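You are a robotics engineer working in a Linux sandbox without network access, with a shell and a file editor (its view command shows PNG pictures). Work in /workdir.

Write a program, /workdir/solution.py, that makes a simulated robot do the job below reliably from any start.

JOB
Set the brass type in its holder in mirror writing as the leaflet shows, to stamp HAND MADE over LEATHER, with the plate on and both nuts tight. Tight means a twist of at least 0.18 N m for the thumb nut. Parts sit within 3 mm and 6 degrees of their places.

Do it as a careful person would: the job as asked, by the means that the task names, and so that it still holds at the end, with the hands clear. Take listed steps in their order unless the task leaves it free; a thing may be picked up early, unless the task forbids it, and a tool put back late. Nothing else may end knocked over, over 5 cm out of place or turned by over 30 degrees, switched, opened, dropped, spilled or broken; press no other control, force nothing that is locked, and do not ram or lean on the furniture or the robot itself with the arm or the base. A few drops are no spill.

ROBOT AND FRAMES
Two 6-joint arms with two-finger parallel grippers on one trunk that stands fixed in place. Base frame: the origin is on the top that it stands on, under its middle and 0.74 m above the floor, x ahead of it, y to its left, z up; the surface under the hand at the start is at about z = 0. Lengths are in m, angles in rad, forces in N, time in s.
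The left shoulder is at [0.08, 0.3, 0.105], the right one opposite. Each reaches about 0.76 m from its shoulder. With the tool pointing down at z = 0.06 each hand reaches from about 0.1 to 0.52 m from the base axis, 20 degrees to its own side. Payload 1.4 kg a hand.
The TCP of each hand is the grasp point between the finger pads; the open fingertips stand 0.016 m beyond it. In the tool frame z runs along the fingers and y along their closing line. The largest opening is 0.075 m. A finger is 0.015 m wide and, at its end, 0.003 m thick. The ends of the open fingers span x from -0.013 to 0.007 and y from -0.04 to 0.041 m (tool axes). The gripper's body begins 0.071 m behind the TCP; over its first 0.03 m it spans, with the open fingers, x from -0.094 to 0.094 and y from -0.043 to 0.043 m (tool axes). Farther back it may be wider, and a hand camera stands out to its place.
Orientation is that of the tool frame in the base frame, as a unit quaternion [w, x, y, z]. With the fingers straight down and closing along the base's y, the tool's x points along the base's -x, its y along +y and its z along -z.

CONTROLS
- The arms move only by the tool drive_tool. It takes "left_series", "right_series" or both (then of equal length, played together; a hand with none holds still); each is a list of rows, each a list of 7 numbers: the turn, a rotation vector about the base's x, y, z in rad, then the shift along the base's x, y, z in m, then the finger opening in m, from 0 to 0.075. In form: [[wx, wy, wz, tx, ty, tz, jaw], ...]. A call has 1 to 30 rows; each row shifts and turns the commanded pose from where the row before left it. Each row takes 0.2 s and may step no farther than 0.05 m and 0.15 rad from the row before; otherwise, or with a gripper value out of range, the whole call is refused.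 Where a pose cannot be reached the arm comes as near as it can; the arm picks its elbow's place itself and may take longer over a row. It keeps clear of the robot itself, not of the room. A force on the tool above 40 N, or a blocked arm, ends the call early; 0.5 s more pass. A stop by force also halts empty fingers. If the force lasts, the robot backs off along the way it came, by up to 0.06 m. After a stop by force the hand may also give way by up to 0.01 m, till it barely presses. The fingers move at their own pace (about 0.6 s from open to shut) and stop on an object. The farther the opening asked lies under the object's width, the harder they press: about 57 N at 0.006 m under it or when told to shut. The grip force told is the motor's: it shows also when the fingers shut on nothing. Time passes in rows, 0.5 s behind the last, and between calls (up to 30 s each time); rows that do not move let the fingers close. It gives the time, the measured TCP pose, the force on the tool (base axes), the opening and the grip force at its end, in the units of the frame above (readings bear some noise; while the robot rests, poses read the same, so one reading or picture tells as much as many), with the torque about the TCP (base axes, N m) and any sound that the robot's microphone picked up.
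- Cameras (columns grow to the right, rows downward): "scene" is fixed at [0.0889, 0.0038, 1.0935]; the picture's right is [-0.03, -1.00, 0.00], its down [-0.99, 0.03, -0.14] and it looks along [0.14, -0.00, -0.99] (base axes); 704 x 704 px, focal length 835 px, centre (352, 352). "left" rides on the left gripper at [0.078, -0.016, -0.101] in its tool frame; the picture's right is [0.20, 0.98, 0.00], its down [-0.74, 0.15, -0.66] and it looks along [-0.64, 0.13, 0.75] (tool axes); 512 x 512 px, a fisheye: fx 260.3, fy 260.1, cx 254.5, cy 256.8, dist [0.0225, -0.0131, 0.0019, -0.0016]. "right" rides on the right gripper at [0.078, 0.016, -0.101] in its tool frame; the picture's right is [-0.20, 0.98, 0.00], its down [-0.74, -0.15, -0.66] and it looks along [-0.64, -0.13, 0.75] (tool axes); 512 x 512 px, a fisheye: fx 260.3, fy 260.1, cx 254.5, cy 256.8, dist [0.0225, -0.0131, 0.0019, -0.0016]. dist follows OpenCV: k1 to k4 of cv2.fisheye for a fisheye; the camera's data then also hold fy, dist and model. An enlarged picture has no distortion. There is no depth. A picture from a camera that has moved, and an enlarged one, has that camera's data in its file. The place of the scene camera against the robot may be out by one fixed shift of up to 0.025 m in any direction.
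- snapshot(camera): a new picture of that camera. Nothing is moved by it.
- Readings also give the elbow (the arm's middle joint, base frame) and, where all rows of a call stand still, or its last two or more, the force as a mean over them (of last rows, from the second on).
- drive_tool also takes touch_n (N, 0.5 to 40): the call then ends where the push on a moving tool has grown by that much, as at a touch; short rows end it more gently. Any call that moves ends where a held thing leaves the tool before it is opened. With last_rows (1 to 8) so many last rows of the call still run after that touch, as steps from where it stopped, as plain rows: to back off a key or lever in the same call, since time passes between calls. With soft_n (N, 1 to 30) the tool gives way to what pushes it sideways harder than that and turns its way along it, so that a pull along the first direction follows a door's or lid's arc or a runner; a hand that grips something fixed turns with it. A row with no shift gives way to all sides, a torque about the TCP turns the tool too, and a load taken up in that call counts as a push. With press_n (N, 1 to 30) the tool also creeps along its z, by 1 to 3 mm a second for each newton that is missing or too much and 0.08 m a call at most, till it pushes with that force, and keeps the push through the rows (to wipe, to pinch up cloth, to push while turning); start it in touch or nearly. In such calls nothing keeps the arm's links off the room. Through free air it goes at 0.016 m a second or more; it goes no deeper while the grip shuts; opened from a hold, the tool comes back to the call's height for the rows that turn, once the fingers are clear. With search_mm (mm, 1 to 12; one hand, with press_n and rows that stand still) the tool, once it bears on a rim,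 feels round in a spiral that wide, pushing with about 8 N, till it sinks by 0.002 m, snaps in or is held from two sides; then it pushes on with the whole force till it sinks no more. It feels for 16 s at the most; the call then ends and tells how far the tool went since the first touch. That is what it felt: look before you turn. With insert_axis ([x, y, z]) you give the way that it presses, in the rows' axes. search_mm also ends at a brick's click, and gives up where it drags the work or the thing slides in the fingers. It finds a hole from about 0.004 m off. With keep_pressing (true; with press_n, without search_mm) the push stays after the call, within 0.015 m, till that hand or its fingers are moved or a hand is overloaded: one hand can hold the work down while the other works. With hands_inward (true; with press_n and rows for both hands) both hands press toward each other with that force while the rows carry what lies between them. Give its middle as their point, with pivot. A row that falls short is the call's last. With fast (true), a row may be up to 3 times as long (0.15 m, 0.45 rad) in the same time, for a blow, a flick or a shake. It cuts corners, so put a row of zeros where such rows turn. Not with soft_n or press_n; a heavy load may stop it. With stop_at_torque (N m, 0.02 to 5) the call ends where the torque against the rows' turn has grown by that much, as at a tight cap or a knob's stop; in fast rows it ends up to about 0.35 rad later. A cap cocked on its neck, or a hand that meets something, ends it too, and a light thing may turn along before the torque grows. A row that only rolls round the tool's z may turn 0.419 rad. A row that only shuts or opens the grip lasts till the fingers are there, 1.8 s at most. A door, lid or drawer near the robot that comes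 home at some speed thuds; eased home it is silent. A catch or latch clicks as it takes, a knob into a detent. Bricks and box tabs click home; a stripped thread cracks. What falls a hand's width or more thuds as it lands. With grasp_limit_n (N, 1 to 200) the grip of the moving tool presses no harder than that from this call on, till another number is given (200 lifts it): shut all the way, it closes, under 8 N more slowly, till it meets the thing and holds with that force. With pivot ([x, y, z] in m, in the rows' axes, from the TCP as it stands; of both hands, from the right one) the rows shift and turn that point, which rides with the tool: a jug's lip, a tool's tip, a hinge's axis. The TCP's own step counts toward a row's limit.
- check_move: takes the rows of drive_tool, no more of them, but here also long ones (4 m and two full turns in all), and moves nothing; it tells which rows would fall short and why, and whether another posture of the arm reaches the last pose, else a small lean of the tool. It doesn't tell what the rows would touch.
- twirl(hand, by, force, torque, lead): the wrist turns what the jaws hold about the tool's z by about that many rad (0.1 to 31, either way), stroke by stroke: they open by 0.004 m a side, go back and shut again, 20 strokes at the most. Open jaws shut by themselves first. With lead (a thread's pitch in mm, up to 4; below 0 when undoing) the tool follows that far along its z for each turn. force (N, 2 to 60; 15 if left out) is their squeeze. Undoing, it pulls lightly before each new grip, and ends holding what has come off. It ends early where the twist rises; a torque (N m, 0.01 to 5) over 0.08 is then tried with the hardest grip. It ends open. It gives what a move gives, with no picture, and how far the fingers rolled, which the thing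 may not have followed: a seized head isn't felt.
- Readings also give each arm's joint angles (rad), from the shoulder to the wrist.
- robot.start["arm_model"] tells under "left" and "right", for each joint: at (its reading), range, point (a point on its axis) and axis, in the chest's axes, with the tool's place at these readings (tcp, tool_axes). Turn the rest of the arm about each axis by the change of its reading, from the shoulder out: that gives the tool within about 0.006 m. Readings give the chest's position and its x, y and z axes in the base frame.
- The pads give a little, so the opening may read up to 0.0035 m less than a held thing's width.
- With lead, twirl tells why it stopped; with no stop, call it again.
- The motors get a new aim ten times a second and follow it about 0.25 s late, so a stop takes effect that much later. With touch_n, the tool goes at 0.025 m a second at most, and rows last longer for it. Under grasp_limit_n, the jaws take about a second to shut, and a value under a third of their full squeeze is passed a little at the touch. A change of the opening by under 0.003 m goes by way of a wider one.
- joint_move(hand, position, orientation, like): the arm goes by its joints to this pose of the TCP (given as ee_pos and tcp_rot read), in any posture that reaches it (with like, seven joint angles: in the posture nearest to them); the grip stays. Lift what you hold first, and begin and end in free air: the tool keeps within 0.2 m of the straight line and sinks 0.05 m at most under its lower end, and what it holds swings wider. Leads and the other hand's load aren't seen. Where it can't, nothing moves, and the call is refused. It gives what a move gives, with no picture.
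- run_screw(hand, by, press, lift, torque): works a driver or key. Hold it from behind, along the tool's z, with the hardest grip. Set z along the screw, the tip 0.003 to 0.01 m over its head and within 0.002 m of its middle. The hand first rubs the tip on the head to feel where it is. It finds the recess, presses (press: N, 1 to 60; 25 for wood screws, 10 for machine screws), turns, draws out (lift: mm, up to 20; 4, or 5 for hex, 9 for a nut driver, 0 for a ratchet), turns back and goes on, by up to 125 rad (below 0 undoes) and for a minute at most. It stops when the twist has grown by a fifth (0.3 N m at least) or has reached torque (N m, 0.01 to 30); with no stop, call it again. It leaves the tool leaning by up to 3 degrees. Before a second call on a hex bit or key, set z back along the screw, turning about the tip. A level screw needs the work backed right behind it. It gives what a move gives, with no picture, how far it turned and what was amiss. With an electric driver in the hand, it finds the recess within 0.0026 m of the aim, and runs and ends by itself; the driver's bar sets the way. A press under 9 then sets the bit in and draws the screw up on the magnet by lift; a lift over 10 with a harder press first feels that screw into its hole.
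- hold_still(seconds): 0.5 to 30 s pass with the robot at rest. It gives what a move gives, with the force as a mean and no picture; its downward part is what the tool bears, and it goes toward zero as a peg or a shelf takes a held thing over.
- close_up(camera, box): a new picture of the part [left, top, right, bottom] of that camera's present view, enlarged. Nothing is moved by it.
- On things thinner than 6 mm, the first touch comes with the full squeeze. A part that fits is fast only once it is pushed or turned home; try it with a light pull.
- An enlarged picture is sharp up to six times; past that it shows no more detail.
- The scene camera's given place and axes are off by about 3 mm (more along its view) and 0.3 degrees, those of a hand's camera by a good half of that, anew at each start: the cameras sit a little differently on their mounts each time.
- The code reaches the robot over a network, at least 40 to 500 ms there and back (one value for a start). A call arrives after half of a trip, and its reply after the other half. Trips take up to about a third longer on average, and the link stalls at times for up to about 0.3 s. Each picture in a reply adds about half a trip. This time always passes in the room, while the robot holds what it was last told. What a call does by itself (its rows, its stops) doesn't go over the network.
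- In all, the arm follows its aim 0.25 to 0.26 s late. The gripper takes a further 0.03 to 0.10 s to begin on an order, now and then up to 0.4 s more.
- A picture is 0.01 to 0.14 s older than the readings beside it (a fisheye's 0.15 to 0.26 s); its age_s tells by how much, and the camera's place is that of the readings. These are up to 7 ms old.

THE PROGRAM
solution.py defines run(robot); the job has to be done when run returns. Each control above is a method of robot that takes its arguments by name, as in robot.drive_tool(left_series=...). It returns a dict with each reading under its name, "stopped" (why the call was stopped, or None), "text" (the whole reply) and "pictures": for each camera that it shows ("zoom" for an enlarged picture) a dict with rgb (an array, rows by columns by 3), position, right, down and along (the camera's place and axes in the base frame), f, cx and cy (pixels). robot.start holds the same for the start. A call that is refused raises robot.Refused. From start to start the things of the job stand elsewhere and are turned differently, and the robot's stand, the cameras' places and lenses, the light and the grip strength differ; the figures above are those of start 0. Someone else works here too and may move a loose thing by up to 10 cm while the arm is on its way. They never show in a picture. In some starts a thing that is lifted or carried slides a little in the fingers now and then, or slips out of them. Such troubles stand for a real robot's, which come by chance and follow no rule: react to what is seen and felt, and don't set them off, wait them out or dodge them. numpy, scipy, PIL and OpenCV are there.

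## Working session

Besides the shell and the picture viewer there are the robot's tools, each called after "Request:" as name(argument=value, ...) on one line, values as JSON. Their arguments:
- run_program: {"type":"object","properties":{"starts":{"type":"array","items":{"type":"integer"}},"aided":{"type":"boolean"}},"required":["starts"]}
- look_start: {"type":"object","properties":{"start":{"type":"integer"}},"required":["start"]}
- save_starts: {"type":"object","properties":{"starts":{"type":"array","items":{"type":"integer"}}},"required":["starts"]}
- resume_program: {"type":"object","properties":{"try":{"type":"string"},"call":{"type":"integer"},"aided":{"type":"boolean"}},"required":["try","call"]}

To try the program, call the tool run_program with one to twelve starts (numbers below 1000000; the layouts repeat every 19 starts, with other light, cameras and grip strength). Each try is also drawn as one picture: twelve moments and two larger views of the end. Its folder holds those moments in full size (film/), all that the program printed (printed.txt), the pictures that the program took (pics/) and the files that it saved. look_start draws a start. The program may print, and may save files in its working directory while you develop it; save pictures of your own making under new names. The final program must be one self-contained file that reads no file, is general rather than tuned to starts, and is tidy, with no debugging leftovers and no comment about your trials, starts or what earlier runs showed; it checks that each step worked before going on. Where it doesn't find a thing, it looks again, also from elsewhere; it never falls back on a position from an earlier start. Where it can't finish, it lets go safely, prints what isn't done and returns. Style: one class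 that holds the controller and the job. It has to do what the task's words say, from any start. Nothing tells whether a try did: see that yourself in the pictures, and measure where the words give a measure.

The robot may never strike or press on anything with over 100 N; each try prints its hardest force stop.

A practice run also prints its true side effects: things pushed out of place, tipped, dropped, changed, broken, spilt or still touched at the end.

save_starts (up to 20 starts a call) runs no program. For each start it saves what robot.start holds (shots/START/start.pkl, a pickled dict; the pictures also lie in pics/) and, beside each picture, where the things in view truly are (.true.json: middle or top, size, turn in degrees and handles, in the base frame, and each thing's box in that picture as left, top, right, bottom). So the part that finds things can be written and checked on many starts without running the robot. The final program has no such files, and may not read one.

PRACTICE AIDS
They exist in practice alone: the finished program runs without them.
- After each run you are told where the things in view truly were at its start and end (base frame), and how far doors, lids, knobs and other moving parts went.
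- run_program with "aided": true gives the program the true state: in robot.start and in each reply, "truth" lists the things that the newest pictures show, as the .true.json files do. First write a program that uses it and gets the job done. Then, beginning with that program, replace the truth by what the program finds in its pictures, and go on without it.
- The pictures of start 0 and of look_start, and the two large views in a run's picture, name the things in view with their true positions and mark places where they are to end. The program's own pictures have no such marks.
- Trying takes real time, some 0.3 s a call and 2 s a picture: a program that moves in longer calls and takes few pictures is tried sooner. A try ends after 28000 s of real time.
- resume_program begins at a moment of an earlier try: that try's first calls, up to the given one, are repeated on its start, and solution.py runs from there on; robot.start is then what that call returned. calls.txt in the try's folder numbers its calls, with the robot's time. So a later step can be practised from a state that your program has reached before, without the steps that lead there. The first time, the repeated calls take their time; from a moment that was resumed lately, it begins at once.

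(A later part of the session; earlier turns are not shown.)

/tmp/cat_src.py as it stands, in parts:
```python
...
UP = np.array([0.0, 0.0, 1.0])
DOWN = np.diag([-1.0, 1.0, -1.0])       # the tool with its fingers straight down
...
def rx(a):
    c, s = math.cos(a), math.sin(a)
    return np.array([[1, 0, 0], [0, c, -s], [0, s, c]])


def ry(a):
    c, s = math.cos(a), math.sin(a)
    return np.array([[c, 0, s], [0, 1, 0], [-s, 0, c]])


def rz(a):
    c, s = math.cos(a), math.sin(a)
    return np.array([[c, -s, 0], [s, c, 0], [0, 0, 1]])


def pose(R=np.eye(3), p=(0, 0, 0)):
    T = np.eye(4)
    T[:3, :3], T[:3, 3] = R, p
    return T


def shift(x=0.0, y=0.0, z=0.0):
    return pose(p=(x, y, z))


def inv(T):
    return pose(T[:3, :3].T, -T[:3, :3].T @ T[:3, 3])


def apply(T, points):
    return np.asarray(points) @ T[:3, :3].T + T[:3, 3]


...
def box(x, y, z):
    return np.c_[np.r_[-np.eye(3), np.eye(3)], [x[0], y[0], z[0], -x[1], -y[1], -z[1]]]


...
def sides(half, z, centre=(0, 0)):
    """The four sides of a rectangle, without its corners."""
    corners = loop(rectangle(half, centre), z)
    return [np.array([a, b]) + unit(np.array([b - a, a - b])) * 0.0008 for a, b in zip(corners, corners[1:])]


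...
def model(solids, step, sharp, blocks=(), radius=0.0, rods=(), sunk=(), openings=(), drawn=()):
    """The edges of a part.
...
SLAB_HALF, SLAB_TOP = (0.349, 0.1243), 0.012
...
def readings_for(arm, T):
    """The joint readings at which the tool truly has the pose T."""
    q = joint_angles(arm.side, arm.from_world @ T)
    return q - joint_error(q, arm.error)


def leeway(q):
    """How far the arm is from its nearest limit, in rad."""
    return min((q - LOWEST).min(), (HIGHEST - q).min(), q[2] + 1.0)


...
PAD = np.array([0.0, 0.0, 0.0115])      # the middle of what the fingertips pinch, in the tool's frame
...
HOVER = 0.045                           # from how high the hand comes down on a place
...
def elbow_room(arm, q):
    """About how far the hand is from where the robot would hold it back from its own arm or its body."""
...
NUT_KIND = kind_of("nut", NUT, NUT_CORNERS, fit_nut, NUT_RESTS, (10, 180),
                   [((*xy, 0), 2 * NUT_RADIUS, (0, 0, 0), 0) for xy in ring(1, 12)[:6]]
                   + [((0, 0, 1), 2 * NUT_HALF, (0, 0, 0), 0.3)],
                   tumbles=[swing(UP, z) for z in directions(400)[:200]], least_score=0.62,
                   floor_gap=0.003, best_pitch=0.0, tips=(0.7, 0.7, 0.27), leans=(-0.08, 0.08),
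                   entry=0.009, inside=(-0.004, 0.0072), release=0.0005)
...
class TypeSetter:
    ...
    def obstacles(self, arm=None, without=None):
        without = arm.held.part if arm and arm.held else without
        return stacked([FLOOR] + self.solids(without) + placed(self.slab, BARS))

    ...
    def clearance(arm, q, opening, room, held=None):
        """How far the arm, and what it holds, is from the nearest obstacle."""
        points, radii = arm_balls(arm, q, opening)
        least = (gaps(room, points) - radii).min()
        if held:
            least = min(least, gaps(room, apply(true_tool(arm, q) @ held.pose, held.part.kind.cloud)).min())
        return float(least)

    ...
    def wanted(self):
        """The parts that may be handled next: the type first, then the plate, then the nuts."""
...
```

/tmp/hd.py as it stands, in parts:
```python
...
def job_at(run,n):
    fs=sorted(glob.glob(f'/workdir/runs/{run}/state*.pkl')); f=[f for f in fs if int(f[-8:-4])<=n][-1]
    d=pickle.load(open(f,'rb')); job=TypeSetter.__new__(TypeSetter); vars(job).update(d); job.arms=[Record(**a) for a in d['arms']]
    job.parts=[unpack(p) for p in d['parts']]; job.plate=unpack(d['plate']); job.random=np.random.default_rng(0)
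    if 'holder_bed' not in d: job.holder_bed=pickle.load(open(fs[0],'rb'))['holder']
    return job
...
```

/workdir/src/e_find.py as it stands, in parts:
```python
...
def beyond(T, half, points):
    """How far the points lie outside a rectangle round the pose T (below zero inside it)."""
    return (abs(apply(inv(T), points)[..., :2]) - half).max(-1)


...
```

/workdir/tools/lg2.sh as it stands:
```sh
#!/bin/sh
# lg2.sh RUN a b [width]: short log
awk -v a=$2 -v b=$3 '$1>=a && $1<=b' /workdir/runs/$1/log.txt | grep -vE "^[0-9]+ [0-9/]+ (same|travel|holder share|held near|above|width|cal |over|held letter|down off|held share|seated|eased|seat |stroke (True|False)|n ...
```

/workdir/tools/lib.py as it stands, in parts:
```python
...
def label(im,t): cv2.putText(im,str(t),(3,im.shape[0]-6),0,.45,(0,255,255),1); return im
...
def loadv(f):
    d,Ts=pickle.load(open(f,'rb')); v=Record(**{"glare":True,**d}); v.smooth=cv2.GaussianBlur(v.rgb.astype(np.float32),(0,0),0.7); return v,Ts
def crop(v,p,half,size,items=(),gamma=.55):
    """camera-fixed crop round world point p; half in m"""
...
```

View /tmp/o.jpg

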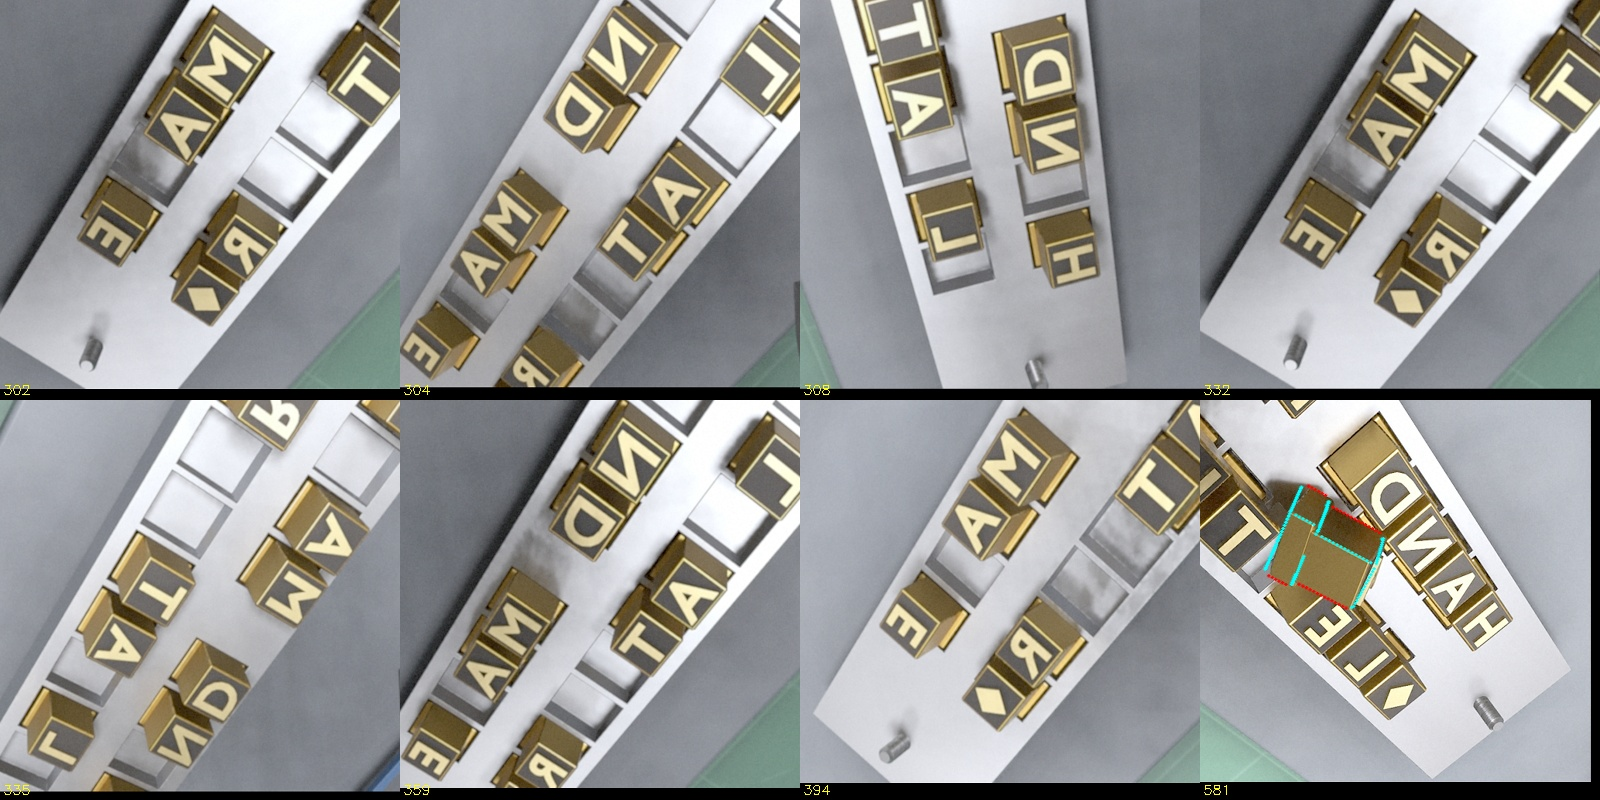

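```bash
cd /workdir; grep -E "survey" runs/034_start227/log.txt | cut -c1-420 | head -3;  sh tools/lg2.sh 034_start227 225 245 160; echo; sh tools/lg2.sh 034_start210 500 900 170 | head -50; echo; sh tools/lg2.sh 034_start223 560 800 170 | head -50
```

```text
12 5/116/26 survey ['piece'] [('H', [0.196, -0.315, 0.013]), ('A', [0.211, -0.398, 0.013]), ('piece', [0.208, -0.212, 0.008]), ('M', [0.187, -0.061, 0.012]), ('N', [0.258, -0.004, 0.025]), ('D', [0.219, -0.013, 0.013]), ('R', [0.206, 0.108, 0.012]), ('D', [0.263, 0.205, 0.013]), ('B', [0.339, -0.512, 0.025]), ('A', [0.394, -0.521, 0.024]), ('E', [0.452, -0.525, 0.024]), ('L', [0.515, -0.309, 0.012]), ('F', [0.338, -0
298 610/1207/113 survey ['piece'] [('D', [0.265, 0.206, 0.013]), ('H', [0.196, -0.316, 0.012]), ('piece', [0.208, -0.212, 0.008]), ('B', [0.339, -0.512, 0.024]), ('F', [0.339, -0.416, 0.024]), ('K', [0.397, 0.002, 0.024]), ('A', [0.44, 0.099, 0.025]), ('*', [0.452, 0.138, 0.025]), ('nut', [0.437, -0.459, 0.017]), ('nut', [0.508, -0.091, 0.005])]
328 717/1421/179 survey [] [('D', [0.265, 0.206, 0.013]), ('piece', [0.288, -0.128, 0.051]), ('piece', [0.325, -0.215, 0.05]), ('H', [0.196, -0.315, 0.012]), ('piece', [0.208, -0.212, 0.008]), ('B', [0.339, -0.512, 0.024]), ('F', [0.339, -0.416, 0.024]), ('K', [0.397, 0.002, 0.024]), ('A', [0.44, 0.099, 0.025]), ('*', [0.452, 0.138, 0.025]), ('nut', [0.437, -0.459, 0.017]), ('nut', [0.509, -0.091, 0.005])]
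234 80 take D left moves 1 cost 2.34 [0.263 0.205 0.013] tool pitch 29 side -0 head 139
237 81 relocate D D score 1.14 [-0.5 1.7 1.4 0.4 -1.1 0.4] 

504 221 relocate H H score 1.10 [ -5.4 6.5 -1.8 0.7 0.3 -178.6] 
504 222 take H right moves 1 cost 0.65 [ 0.362 -0.161 0.025] tool pitch 21 side 0 head -89
507 222 relocate H H score 1.16 [ -2.2 0.3 0.3 0. 0.1 -179.9] 
521 228 take piece left moves 3 cost 5.12 [0.48 0.357 0.008] tool pitch 0 side 0 head -166
523 229 relocate None None score 0.99 [-1.3 -0.4 2.7 1. -0.7 -0.4] 
528 235 stage 1 [0.269 0.235 0.02 ] tip 0 pitch -0 side 0 head -90
535 236 relocate None None score 0.86 [-1. -0.8 -1.7 -0.3 -0.3 -0. ] 
536 236 take piece left moves 2 cost 2.57 [0.27 0.233 0.02 ] tool pitch -29 side -0 head -90
538 237 relocate None None score 0.87 [-0.1 2. -2. 0.7 0.3 -0.2] 
546 238 stage 0 [0.269 0.255 0.026] tip 14 pitch 47 side -0 head 120
554 239 relocate None None score 0.73 [31.6 5.6 -5.4 -6. 90. 6.2] 
555 239 take piece left moves 2 cost 3.61 [0.289 0.232 0.02 ] tool pitch -24 side 0 head 128
558 244 tipped -1.00 0 rest -0.00 0
558 244 relocate None 0 score -1.00 ASKEW
558 244 TROUBLE a piece is not where it was
572 264 survey []
573 265 take N left moves 1 cost 1.31 [0.267 0.256 0.025] tool pitch 29 side 1 head 118
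576 265 relocate N N score 1.12 [ -0.5 0.7 2.5 -3.5 3.6 179.6] 
595 270 take plate left moves 1 cost 1.09 [0.394 0.045 0.027] tool pitch 0 side 0 head 90
597 270 relocate None None score 0.96 [-0.5 1.3 0.4 1.4 -0. -0.1] 
610 272 pushed [ 0.46 -0.14 4.88 -0.99 -0.26 -0.2 ]
613 273 plate share 0.94 [ 0.03 -0.14 0.95 -0.35 0.33 -0.1 ]
617 279 take nut left moves 2 cost 2.70 [ 0.053 -0.144 0.005] tool pitch -13 side 0 head 180
620 279 TROUBLE the hand did not get where it was sent
635 313 holder [0.79, 0.92, 0.45, 0.46, 0.47, 0.45, 0.39, 0.4, 0.36, 0.38, 0.27, 0.27, 0.27, 0.26, 0.27, 0.28]
635 326 survey []
636 331 take nut right moves 2 cost 3.26 [ 0.053 -0.144 0.005] tool pitch -13 side -0 head 180
640 331 relocate None None score 0.80 [-1. -1.1 0.1 0.3 0.2 1.3] 
646 338 stage 0 [ 0.139 -0.155 0.005] tip 0 pitch -13 side 0 head 150
654 338 relocate None None score 0.84 [-0.1 -0.8 0.6 0.4 0.9 30.7] 
655 339 take nut right moves 1 cost 0.65 [ 0.138 -0.156 0.005] tool pitch -0 side 1 head -179
658 339 relocate None None score 0.83 [ 0.4 1.8 1.7 -0.1 -0. 1.3] 
672 343 pushed [ 1. 0.17 4.69 -0.16 -0.38 0.16]
674 343 strokes [(11, 'left', 11, 'pitch -0 '), (28, 'left', 28, 'pitch -0 '), (17, 'left', 17, 'pitch -0 '), (2, 'left', 5, 'pitch -14'), (2, 'left', 4, 'pitch -14'), (2
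690 344 stopped stopped in row 17 (left hand): the torque grew by the amount asked; the commanded pose is now the measured one [-0.5, -0.9, -1.2]
728 346 stopped stopped in row 16 (left hand): the torque grew by the amount asked; the commanded pose is now the measured one [-0.6, 0.4, -1.3]
766 347 firm False [-0.02 0.05 -0. -0.03 0.04 -0.01 0.02 0.01 0. 0.04 -0.03 0.03 -0. -0.02 0.01 0.02 0.01 0.03 -0.01 0.03 0.04 0.02 0.09 -0. 0.03 0.04 0. -0.03 0.06 -0. 0
773 348 stopped stopped in row 23 (left hand): the torque grew by the amount asked; the commanded pose is now the measured one [-1.0, 4.0, -0.5]
811 348 firm False [ 0.01 0.04 0.01 0.03 0.06 0.05 0.05 0.03 0.03 0.04 0.03 0.02 0.09 0.03 0.01 0.05 0.03 0. 0.03 -0.02 0.02 0.06 0.05 0.04 -0.01 0.06 0.05 0.06 0.04 0.04
849 349 firm False [ 0.04 0.08 0.03 0.04 0.05 0.02 0.05 0.02 -0. 0.04 0.05 0.03 0.02 0.01 0.1 0.06 0.04 0.05 0.05 0.03 0.02 0.03 0.05 0.04 0.04 0.07 0.06 -0. 0.03 0.07 0.
864 350 stopped stopped in row 27 (left hand): the torque grew by the amount asked; the commanded pose is now the measured one [-0.7, 1.6, -0.4]

577 210 take A right moves 2 cost 5.50 [0.129 0.251 0.012] tool pitch -29 side 16 head 167
580 211 relocate A A score 1.01 [ 1. 0.1 1.7 -1.2 0.5 -1.2] 
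587 255 take A right moves 0 cost 3.88 [0.129 0.252 0.013] tool pitch 0 side 32 head 174
590 255 relocate A A score 1.07 [-0.6 0.6 4.9 1.5 -0.2 -0.1] 
597 284 TROUBLE the fingers did not get round a piece
612 305 survey []
613 314 take piece left moves 2 cost 5.93 [0.156 0.276 0.008] tool pitch -29 side 16 head -82
616 315 relocate None None score 0.93 [-0.2 4.9 0. 0.1 -0.3 0.1] 
624 324 stage 0 [0.209 0.107 0.026] tip 14 pitch 47 side -0 head 60
633 325 relocate None D score 1.12 [-9.2 -0.4 1.5 0.5 -0.6 1.9] 
633 325 take D left moves 1 cost 0.53 [0.212 0.113 0.025] tool pitch 29 side 1 head 62
635 325 relocate D D score 1.13 [-1.4 0. -0.2 -1.2 -1. -2.4] 
653 355 take A left moves 0 cost 4.91 [0.131 0.253 0.013] tool pitch -24 side 17 head -149
655 355 stopped stopped in row 30 (left hand): the arm was blocked (arm near the robot's body); the commanded pose is now the measured one [0.6, -0.9, 0.2]
655 355 TROUBLE the hand did not get where it was sent
668 380 survey []
682 425 relocate None None score 0.95 [-1.2 0.9 1.6 -0.3 -0.3 -0.6] 
682 440 TROUBLE no part that is needed is found within reach
696 460 survey []
699 461 askew piece []
699 461 sweep [ 0.215 -0.046 0.035] []
703 462 askew piece []
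703 462 sweep [ 0.212 -0.104 0.034] []
707 463 askew piece []
707 463 sweep [ 0.214 -0.16 0.033] []
710 471 relocate A A score 1.12 [ 0.6 2. 5.4 0.5 -0.3 -0.2] 
717 484 relocate None None score 0.96 [ 1.2 0.1 2.4 -5.4 -5.6 -90.6] 
717 499 TROUBLE no part that is needed is found within reach
731 519 survey []
735 520 askew piece []
735 520 sweep [ 0.217 -0.045 0.031] []
739 521 askew piece []
739 521 sweep [ 0.215 -0.101 0.032] []
743 522 askew piece []
743 522 sweep [ 0.214 -0.159 0.03 ] []
746 530 relocate A A score 1.00 [ 2. 3.9 4.6 -0.7 -0.4 -1.3] 
754 544 relocate None None score 0.96 [-2.3 2.1 2. 0. -0.3 0.1] 
754 555 TROUBLE no part that is needed is found within reach
```

```bash
cd /workdir; awk '$1>=672' runs/034_start210/log.txt | grep -vE " (same|travel|holder share|check |cal )" | sed -E 's#^([0-9]+) [0-9/]+#\1#; s/ +/ /g; s/stopped stopped.*torque grew.*/TORQUE/' | cut -c1-130 | head -90
```

```text
672 pushed [ 1. 0.17 4.69 -0.16 -0.38 0.16]
674 strokes [(11, 'left', 11, 'pitch -0 '), (28, 'left', 28, 'pitch -0 '), (17, 'left', 17, 'pitch -0 '), (2, 'left', 5, 'pitch -1
681 nut share 0.83 [-0.31 0.57 4.45 -0.19 -0.38 0.03]
682 home in [ 1.3 -0.3 -4.2 0.3 0. -0.2]
685 stroke True 27 28 24.4 [ 1.1 -0.9 -0. -0. -0.1 -0.3] [0.03 0.06 0.03]
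687 home in [-3.3 -3. -0.3 0.3 -0.2 -0.1]
690 TORQUE
690 stroke False 16 28 23.4 [ 3.2 -1.1 -0.3 -0.6 0.1 2.7] [ 0.1 0.16 -0.02]
694 nut share 0.86 [-0.47 0.51 4.48 0.01 -0.47 -0.09]
698 stroke True 27 28 23.8 [ 1.6 -0.2 -2.4 0.4 0.2 0.4] [-0.02 -0.04 -0.04]
703 stroke True 27 28 23.4 [-0.4 -0.4 -1.7 0.5 -0.3 -0.6] [ 0.07 -0.02 0.01]
707 stroke True 27 28 24.8 [-1.1 -0.3 -1.8 0.6 -0.5 -0.4] [-0.11 -0.09 0. ]
711 stroke True 27 28 23.4 [-1.5 -0.3 -1.8 0.6 -0.3 -0.3] [-0.03 -0.02 0.04]
715 stroke True 27 28 24.8 [-0.4 -0.2 -2. 0.7 -0.1 -0.5] [ 0.01 -0.03 0.07]
719 nut share 0.80 [-0.43 0.28 3.73 -0.63 -0.48 0.11]
720 home in [ 1. -0.7 -3.7 0.5 0.2 0. ]
723 stroke True 27 28 23.1 [-1.5 -1.3 -1.9 -0.2 -0.2 -0.3] [ 0.03 -0.02 0.04]
725 home in [ 0.4 -2. -2.1 0.3 0.4 0.2]
728 TORQUE
728 stroke False 15 28 24.8 [ 1.3 -1.4 -2.2 0.1 -1.6 -3.2] [ 0. 0.05 -0.02]
732 nut share 0.83 [-0.87 0.19 1.76 -0.52 -0.78 -0.05]
733 home in [ 2. -1.7 -3.3 0.2 0.2 0.1]
766 firm False [-0.02 0.05 -0. -0.03 0.04 -0.01 0.02 0.01 0. 0.04 -0.03 0.03 -0. -0.02 0.01 0.02 0.01 0.03 -0.01 0.03 0.04 0.02 0.
770 nut share 0.89 [ 0.17 0.5 1.42 -0.38 -0.19 -0.02]
773 TORQUE
773 stroke False 21 28 23.1 [-1.6 -2.6 -0.8 -0.4 -0.7 1. ] [-0.09 0.01 -0.06]
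777 nut share 0.83 [-0.79 0.52 1.42 -0.75 -0.38 0.25]
778 home in [ 2.9 -0.2 -2.3 0.2 0.5 0.1]
811 firm False [ 0.01 0.04 0.01 0.03 0.06 0.05 0.05 0.03 0.03 0.04 0.03 0.02 0.09 0.03 0.01 0.05 0.03 0. 0.03 -0.02 0.02 0.06 0.05
815 nut share 0.84 [-0.3 1.19 1.41 -1.02 0.02 0.03]
816 home in [ 0.5 -0.8 -2.8 -0. -0.1 0.1]
849 firm False [ 0.04 0.08 0.03 0.04 0.05 0.02 0.05 0.02 -0. 0.04 0.05 0.03 0.02 0.01 0.1 0.06 0.04 0.05 0.05 0.03 0.02 0.03 0.05 
853 nut share 0.89 [ 0.2 0.7 0.58 -0.81 -0.12 0.16]
856 stroke True 27 28 23.4 [-0.6 -1.6 -0.9 0.2 -0.1 -0.7] [0.03 0.02 0.04]
860 stroke True 27 28 24.8 [ 0.5 -1.7 -1.1 -0.2 0.3 -0.4] [0.1 0.03 0.03]
864 TORQUE
864 stroke False 26 28 23.1 [-2.4 -1.7 -1.1 0.2 -0.2 1.3] [-0.02 -0.01 -0.03]
868 nut share 0.79 [ 0. 0.03 0.13 -0.81 -0.82 0.1 ]
869 home in [ 2.5 -1.2 -4.3 0.2 0.3 -0. ]
901 firm True [0.08 0.13 0.13 0.09 0.17 0.2 0.17 0.27 0.27 0.28 0.35 0.11 0.18 0.12 0.1 0.12 0.11 0.14 0.39 0.24 0.13 0.14 0.15 0.
905 nut share 0.78 [ 0.45 0.37 0.58 -1.45 -0.64 -0.2 ]
912 relocate None None score 0.90 [-1.1 1.4 1.5 0.7 0.8 -0.3] 
912 above 1.0 moved [-0.5 2.2 0.4]
918 take nut left moves 0 cost 5.35 [0.182 0.33 0.005] tool pitch 0 side -32 head 173
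921 relocate None None score 0.74 [ 0.9 -3. 1.7 0. -0.1 -2.3] 
921 above 1.6 moved [ 1.9 -3.8 -0. ]
922 TROUBLE no part that is needed is found within reach
936 holder [0.72, 0.72, 0.44, 0.42, 0.5, 0.5, 0.41, 0.4, 0.27, 0.28, 0.27, 0.27, 0.26, 0.26, 0.24, 0.23]
936 holder votes -1.04 of 8
936 survey [] [('B', [0.294, -0.284, 0.024]), ('F', [0.294, -0.188, 0.025]), ('K', [0.355, 0.23, 0.024]), ('nut', [0.183, 0.328, 0
940 relocate None None score 0.85 [-2.2 0.6 1.3 -0.1 0.3 1.1] 
940 above 0.9 moved [-2. 1.3 0.4]
944 take nut left moves 0 cost 5.92 [0.181 0.329 0.005] tool pitch -0 side 32 head -20
947 relocate None None score 0.78 [-1.2 -0.9 1. 0.3 0. -3.5] 
947 above 1.1 moved [-2. -1.4 -0. ]
948 take nut left moves 0 cost 4.71 [0.179 0.328 0.005] tool pitch 14 side -17 head 160
952 relocate None None score 0.85 [ 4.4 0.5 2.6 0.1 0.8 -0.3] 
952 above 2.4 moved [ 6.2 -0.6 0.2]
954 take nut left moves 0 cost 6.62 [0.185 0.327 0.005] tool pitch 14 side -32 head 178
957 relocate None None score 0.79 [-1. 0.2 2.2 -0.1 -0.8 3. ] 
957 above 2.4 moved [ 1. -0.8 -0.2]
958 TROUBLE no part that is needed is found within reach
972 holder [0.72, 0.72, 0.43, 0.43, 0.5, 0.5, 0.42, 0.42, 0.27, 0.27, 0.27, 0.27, 0.26, 0.26, 0.25, 0.24]
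972 survey [] [('B', [0.294, -0.284, 0.024]), ('F', [0.294, -0.188, 0.025]), ('K', [0.355, 0.23, 0.024]), ('nut', [0.183, 0.328, 0
972 Traceback (most recent call last):
 File "solution.py", line 2601, in run
 try: main(job)
 ~~~~^^^^^
 File "solution.py", line 2605, in main
 job.run()
 ~~~~~~~^^
 File "solution.py", line 2559, in run
 in_order = self.attempt(self.step) if in_order else self.attempt(self.recover, self.survey)
 ~~~~~~~~~~~~^^^^^^^^^^^
 File "solution.py", line 2627, in attempt
 if time.time()-DEV.t0>4800: raise RuntimeError('wall clock')
 ^^^^^^^^^^^^^^^^^^^^^^^^^^^^^^^^
RuntimeError: wall clock
```

```bash
cd /workdir; python3 - <<'EOF'
import cv2,glob
ims=[]
for r in ('034_start210','034_start223'):
    fs=sorted(glob.glob(f'runs/{r}/pics/*scene*.png')); print(fs[:3],len(fs))
    ims.append(cv2.imread(fs[1]))
import numpy as np
cv2.imwrite('/tmp/o.jpg',np.hstack(ims))
EOF
```

```text
['runs/034_start210/pics/000_scene.png', 'runs/034_start210/pics/003_scene.png', 'runs/034_start210/pics/1027_scene.png'] 9
['runs/034_start223/pics/000_scene.png', 'runs/034_start223/pics/002_scene.png', 'runs/034_start223/pics/282_scene.png'] 8
```

View /tmp/o.jpg

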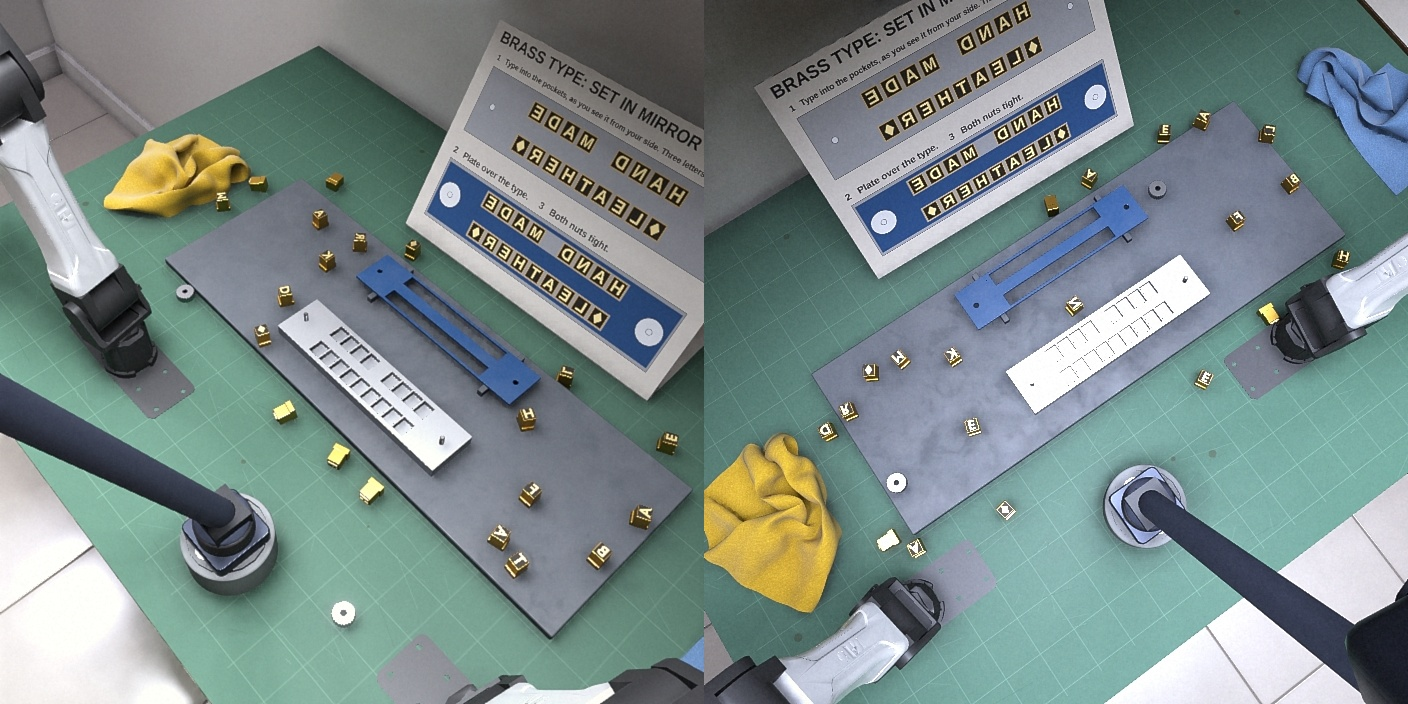

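```bash
cd /workdir; cat > /tmp/f1.py <<'EOF'
exec(open('/tmp/hd.py').read().split("if __name__")[0])
run,n=sys.argv[1],int(sys.argv[2]); job=job_at(run,n)
print([(b[0],b[1].round(2),round(b[2],3)) for b in job.barred])
for part in job.wanted():
    print(part.letter,part.kind.name,part.pose[:3,3],'slab gap',beyond(job.slab,SLAB_HALF,part.pose[:3,3]),'up',part.pose[2,:3])
    room=job.obstacles(without=part); rows=[]
    for arm in job.arms:
      print(arm.name,'base at',apply(inv(arm.from_world),(0.06,0.3*arm.side,0)))
      for head in range(0,360,15):
        for pitch in (-44,-37,-29,-20,-10,0,10,20,30,40,50):
          for side in (0,-15,15,-30,30):
            R=rz(np.radians(head))@rx(np.radians(side))@DOWN@ry(-np.radians(pitch)); T=pose(R,part.pose[:3,3]+0.003*UP-R@PAD)
            q=readings_for(arm,T); lw=leeway(q)
            if lw>0.0:
                rows.append((arm.name,head,pitch,side,lw,leeway(readings_for(arm,shift(z=HOVER)@T)),elbow_room(arm,q),job.clearance(arm,q,0.0365 if part.kind is NUT_KIND else 0.03,room),q))
    rows=[r for r in rows if r[6]>-0.03 and r[7]>-0.006]
    rows.sort(key=lambda r:-min(r[6],0.01)-2*min(r[7],0.001)-0.1*min(r[4],0.07)+0.0001*abs(r[3]))
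    for r in rows[:22]: print('%s head %d pitch %d side %d leeway %.2f %.2f own %.3f gap %.4f'%r[:8],r[8].round(2))
EOF
python3 /tmp/f1.py 034_start210 960
```

```text
[('left', array([-1.62, -0.3 ,  1.02, -0.96,  0.71,  1.36]), np.float64(0.016)), ('left', array([-1.81, -0.19,  1.05, -0.93,  0.47, -1.53]), np.float64(0.004)), ('right', array([ 0.54,  0.18,  0.38, -0.84, -0.01, -0.05]), np.float64(0.035)), ('right', array([ 0.54,  0.07,  0.52, -1.  , -0.01, -0.05]), np.float64(0.04)), ('left', array([-1.51,  0.68, -0.25, -0.49, -0.04,  1.6 ]), np.float32(0.026)), ('right', array([ 1.46, -0.36,  0.96, -0.67,  0.01, -1.51]), np.float64(0.023)), ('right', array([ 1.98, -0.3 ,  0.92, -0.69,  0.  ,  1.11]), np.float64(0.022)), ('right', array([ 1.59, -0.19,  0.84, -0.71,  0.01, -0.6 ]), np.float64(-0.002)), ('left', array([ 0.28, -0.61,  1.07, -0.6 , -0.12, -0.7 ]), np.float64(-0.012)), ('left', array([ 1.  , -0.42,  1.04, -0.48, -0.58, -1.27]), np.float64(-0.002)), ('left', array([ 0.81, -0.04,  0.85, -0.49, -0.44, -0.7 ]), np.float64(-0.01)), ('left', array([ 1.12, -0.13,  0.95, -0.34, -0.19,  1.91]), np.float64(-0.015)), ('left', array([ 0.38, -0.7 ,  1.12, -0.61, -0.24, -0.91]), np.float64(-0.008))]
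None nut [0.1862 0.3262 0.0052] slab gap 0.008889238526986948 up [-0.0062 -0.0026  1.    ]
left base at [0.0829 0.2909 0.004 ]
right base at [ 0.0812 -0.3092 -0.0002]
left head 270 pitch 0 side -15 leeway 0.43 0.22 own 0.010 gap -0.0041 [-0.03 -0.3   0.98 -0.47 -0.05 -1.45]
left head 120 pitch 0 side 15 leeway 0.44 0.23 own 0.017 gap -0.0041 [ 0.69 -0.27  0.96 -0.48  0.01  1.49]
left head 285 pitch 0 side -15 leeway 0.45 0.24 own 0.014 gap -0.0041 [ 0.05 -0.25  0.95 -0.49 -0.09 -1.28]
left head 300 pitch 0 side -15 leeway 0.47 0.26 own 0.016 gap -0.0041 [ 0.14 -0.23  0.93 -0.51 -0.13 -1.12]
left head 105 pitch 0 side 15 leeway 0.46 0.25 own 0.022 gap -0.0041 [ 0.6  -0.24  0.94 -0.5   0.05  1.33]
left head 315 pitch 0 side -15 leeway 0.49 0.28 own 0.019 gap -0.0041 [ 0.24 -0.21  0.92 -0.53 -0.17 -0.95]
left head 60 pitch 0 side 15 leeway 0.53 0.32 own 0.017 gap -0.0041 [ 0.32 -0.22  0.92 -0.57  0.16  0.83]
left head 90 pitch 0 side 15 leeway 0.48 0.27 own 0.021 gap -0.0041 [ 0.51 -0.22  0.92 -0.52  0.09  1.16]
left head 75 pitch 0 side 15 leeway 0.51 0.29 own 0.022 gap -0.0041 [ 0.41 -0.21  0.91 -0.54  0.13  1.  ]
left head 300 pitch 30 side -15 leeway 0.35 0.16 own 0.014 gap -0.0048 [ 0.73 -0.23  0.95 -0.41 -0.49 -1.71]
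left head 90 pitch 30 side 15 leeway 0.32 0.18 own 0.014 gap -0.0048 [-0.08 -0.27  0.97 -0.43  0.46  1.74]
left head 105 pitch 30 side 15 leeway 0.14 0.13 own 0.018 gap -0.0048 [ 0.01 -0.19  0.93 -0.38  0.4   1.92]
left head 285 pitch 30 side -15 leeway 0.18 0.11 own 0.019 gap -0.0048 [ 0.64 -0.16  0.91 -0.36 -0.43 -1.88]
left head 330 pitch 0 side -15 leeway 0.52 0.30 own 0.008 gap -0.0041 [ 0.33 -0.21  0.92 -0.55 -0.21 -0.79]
left head 120 pitch -10 side 15 leeway 0.46 0.24 own 0.019 gap -0.0053 [ 0.88 -0.21  0.97 -0.5  -0.11  1.31]
left head 120 pitch 10 side 15 leeway 0.37 0.20 own 0.016 gap -0.0053 [ 0.49 -0.28  0.95 -0.44  0.13  1.69]
left head 120 pitch -29 side 15 leeway 0.48 0.25 own 0.022 gap -0.0055 [ 1.17  0.02  0.95 -0.51 -0.29  1.01]
left head 135 pitch -29 side 15 leeway 0.45 0.26 own 0.013 gap -0.0055 [ 1.33 -0.07  1.04 -0.53 -0.34  1.11]
left head 270 pitch -10 side -15 leeway 0.46 0.24 own 0.010 gap -0.0055 [-0.23 -0.25  0.99 -0.5   0.07 -1.26]
left head 285 pitch -10 side -15 leeway 0.47 0.25 own 0.014 gap -0.0055 [-0.13 -0.18  0.94 -0.5   0.02 -1.11]
left head 105 pitch -10 side 15 leeway 0.47 0.25 own 0.023 gap -0.0055 [ 0.77 -0.15  0.92 -0.51 -0.06  1.16]
left head 300 pitch -10 side -15 leeway 0.47 0.26 own 0.020 gap -0.0055 [-0.02 -0.13  0.9  -0.51 -0.02 -0.97]
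```

```bash
cd /workdir; cat > /tmp/f2.py <<'EOF'
exec(open('/tmp/hd.py').read().split("if __name__")[0])
ims=[]; FINE=model([box((-0.35, 0.35), (-0.125, 0.125), (-SLAB_TOP, 0))], 0.001, sides(SLAB_HALF, 0)+sides(SLAB_HALF,-SLAB_TOP))
for run,ns in (('034_start210',(912,921,947,952)),('034_start223',(580,590,682,717))):
  for n in ns:
    job=job_at(run,n); v,Ts=loadv(f'/workdir/runs/{run}/v{n:04d}_rel.pkl')
    ims.append(label(crop(v,Ts[0][:3,3],.04,400,[(FINE,job.slab)]),n))
cv2.imwrite('/tmp/o.jpg',np.vstack([np.hstack(ims[:4]),np.hstack(ims[4:])]))
EOF
python3 /tmp/f2.py; sed -i 's/rows\[:22\]/rows[:8]/' /tmp/f1.py; python3 /tmp/f1.py 034_start223 750 | tail -n +2
```

```text
A piece [0.1212 0.2556 0.0126] slab gap 0.023588930879840847 up [0.0154 0.0013 0.9999]
left base at [ 0.0851  0.2863 -0.001 ]
right base at [ 0.0799 -0.3066  0.0027]
right head 345 pitch -20 side 30 leeway 0.49 0.49 own 0.005 gap 0.0006 [ 1.3   0.77 -0.2  -1.14  0.4  -1.57]
right head 345 pitch -10 side 30 leeway 0.44 0.44 own 0.004 gap 0.0009 [ 1.36  0.72 -0.17 -1.12  0.19 -1.62]
right head 105 pitch 40 side 30 leeway 0.36 0.20 own 0.006 gap -0.0008 [ 1.28  0.98 -0.64 -0.88  0.77  0.16]
right head 330 pitch -20 side 30 leeway 0.22 0.22 own 0.001 gap 0.0020 [ 1.35  0.67 -0.01 -1.29  0.23 -1.84]
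right head 180 pitch 40 side -30 leeway 0.17 0.17 own 0.005 gap -0.0012 [ 1.3   0.89 -0.48 -0.76  0.85  1.89]
right head 345 pitch 0 side 30 leeway 0.38 0.38 own 0.001 gap -0.0000 [ 1.42  0.71 -0.18 -1.08 -0.02 -1.68]
left head 345 pitch -20 side 30 leeway 0.37 0.15 own -0.001 gap 0.0006 [-0.84  0.    0.92 -0.4   0.15  0.7 ]
right head 0 pitch -20 side 30 leeway 0.51 0.38 own 0.006 gap -0.0028 [ 1.27  0.92 -0.49 -0.88  0.53 -1.28]
None piece [ 0.1164 -0.2957  0.0078] slab gap 0.02910613222848582 up [-1.     -0.0018 -0.0064]
left base at [ 0.0851  0.2863 -0.001 ]
right base at [ 0.0799 -0.3066  0.0027]
right head 15 pitch -20 side 30 leeway 0.38 0.15 own -0.023 gap -0.0038 [-0.25 -0.03  0.98 -0.41  0.3   0.67]
right head 15 pitch -10 side -30 leeway 0.37 0.13 own -0.023 gap -0.0045 [ 0.88 -0.19  1.03 -0.4  -0.25 -0.74]
left head 15 pitch -10 side -30 leeway 0.44 0.44 own -0.023 gap -0.0045 [-1.4   0.79 -0.28 -1.12 -0.18  1.61]
```

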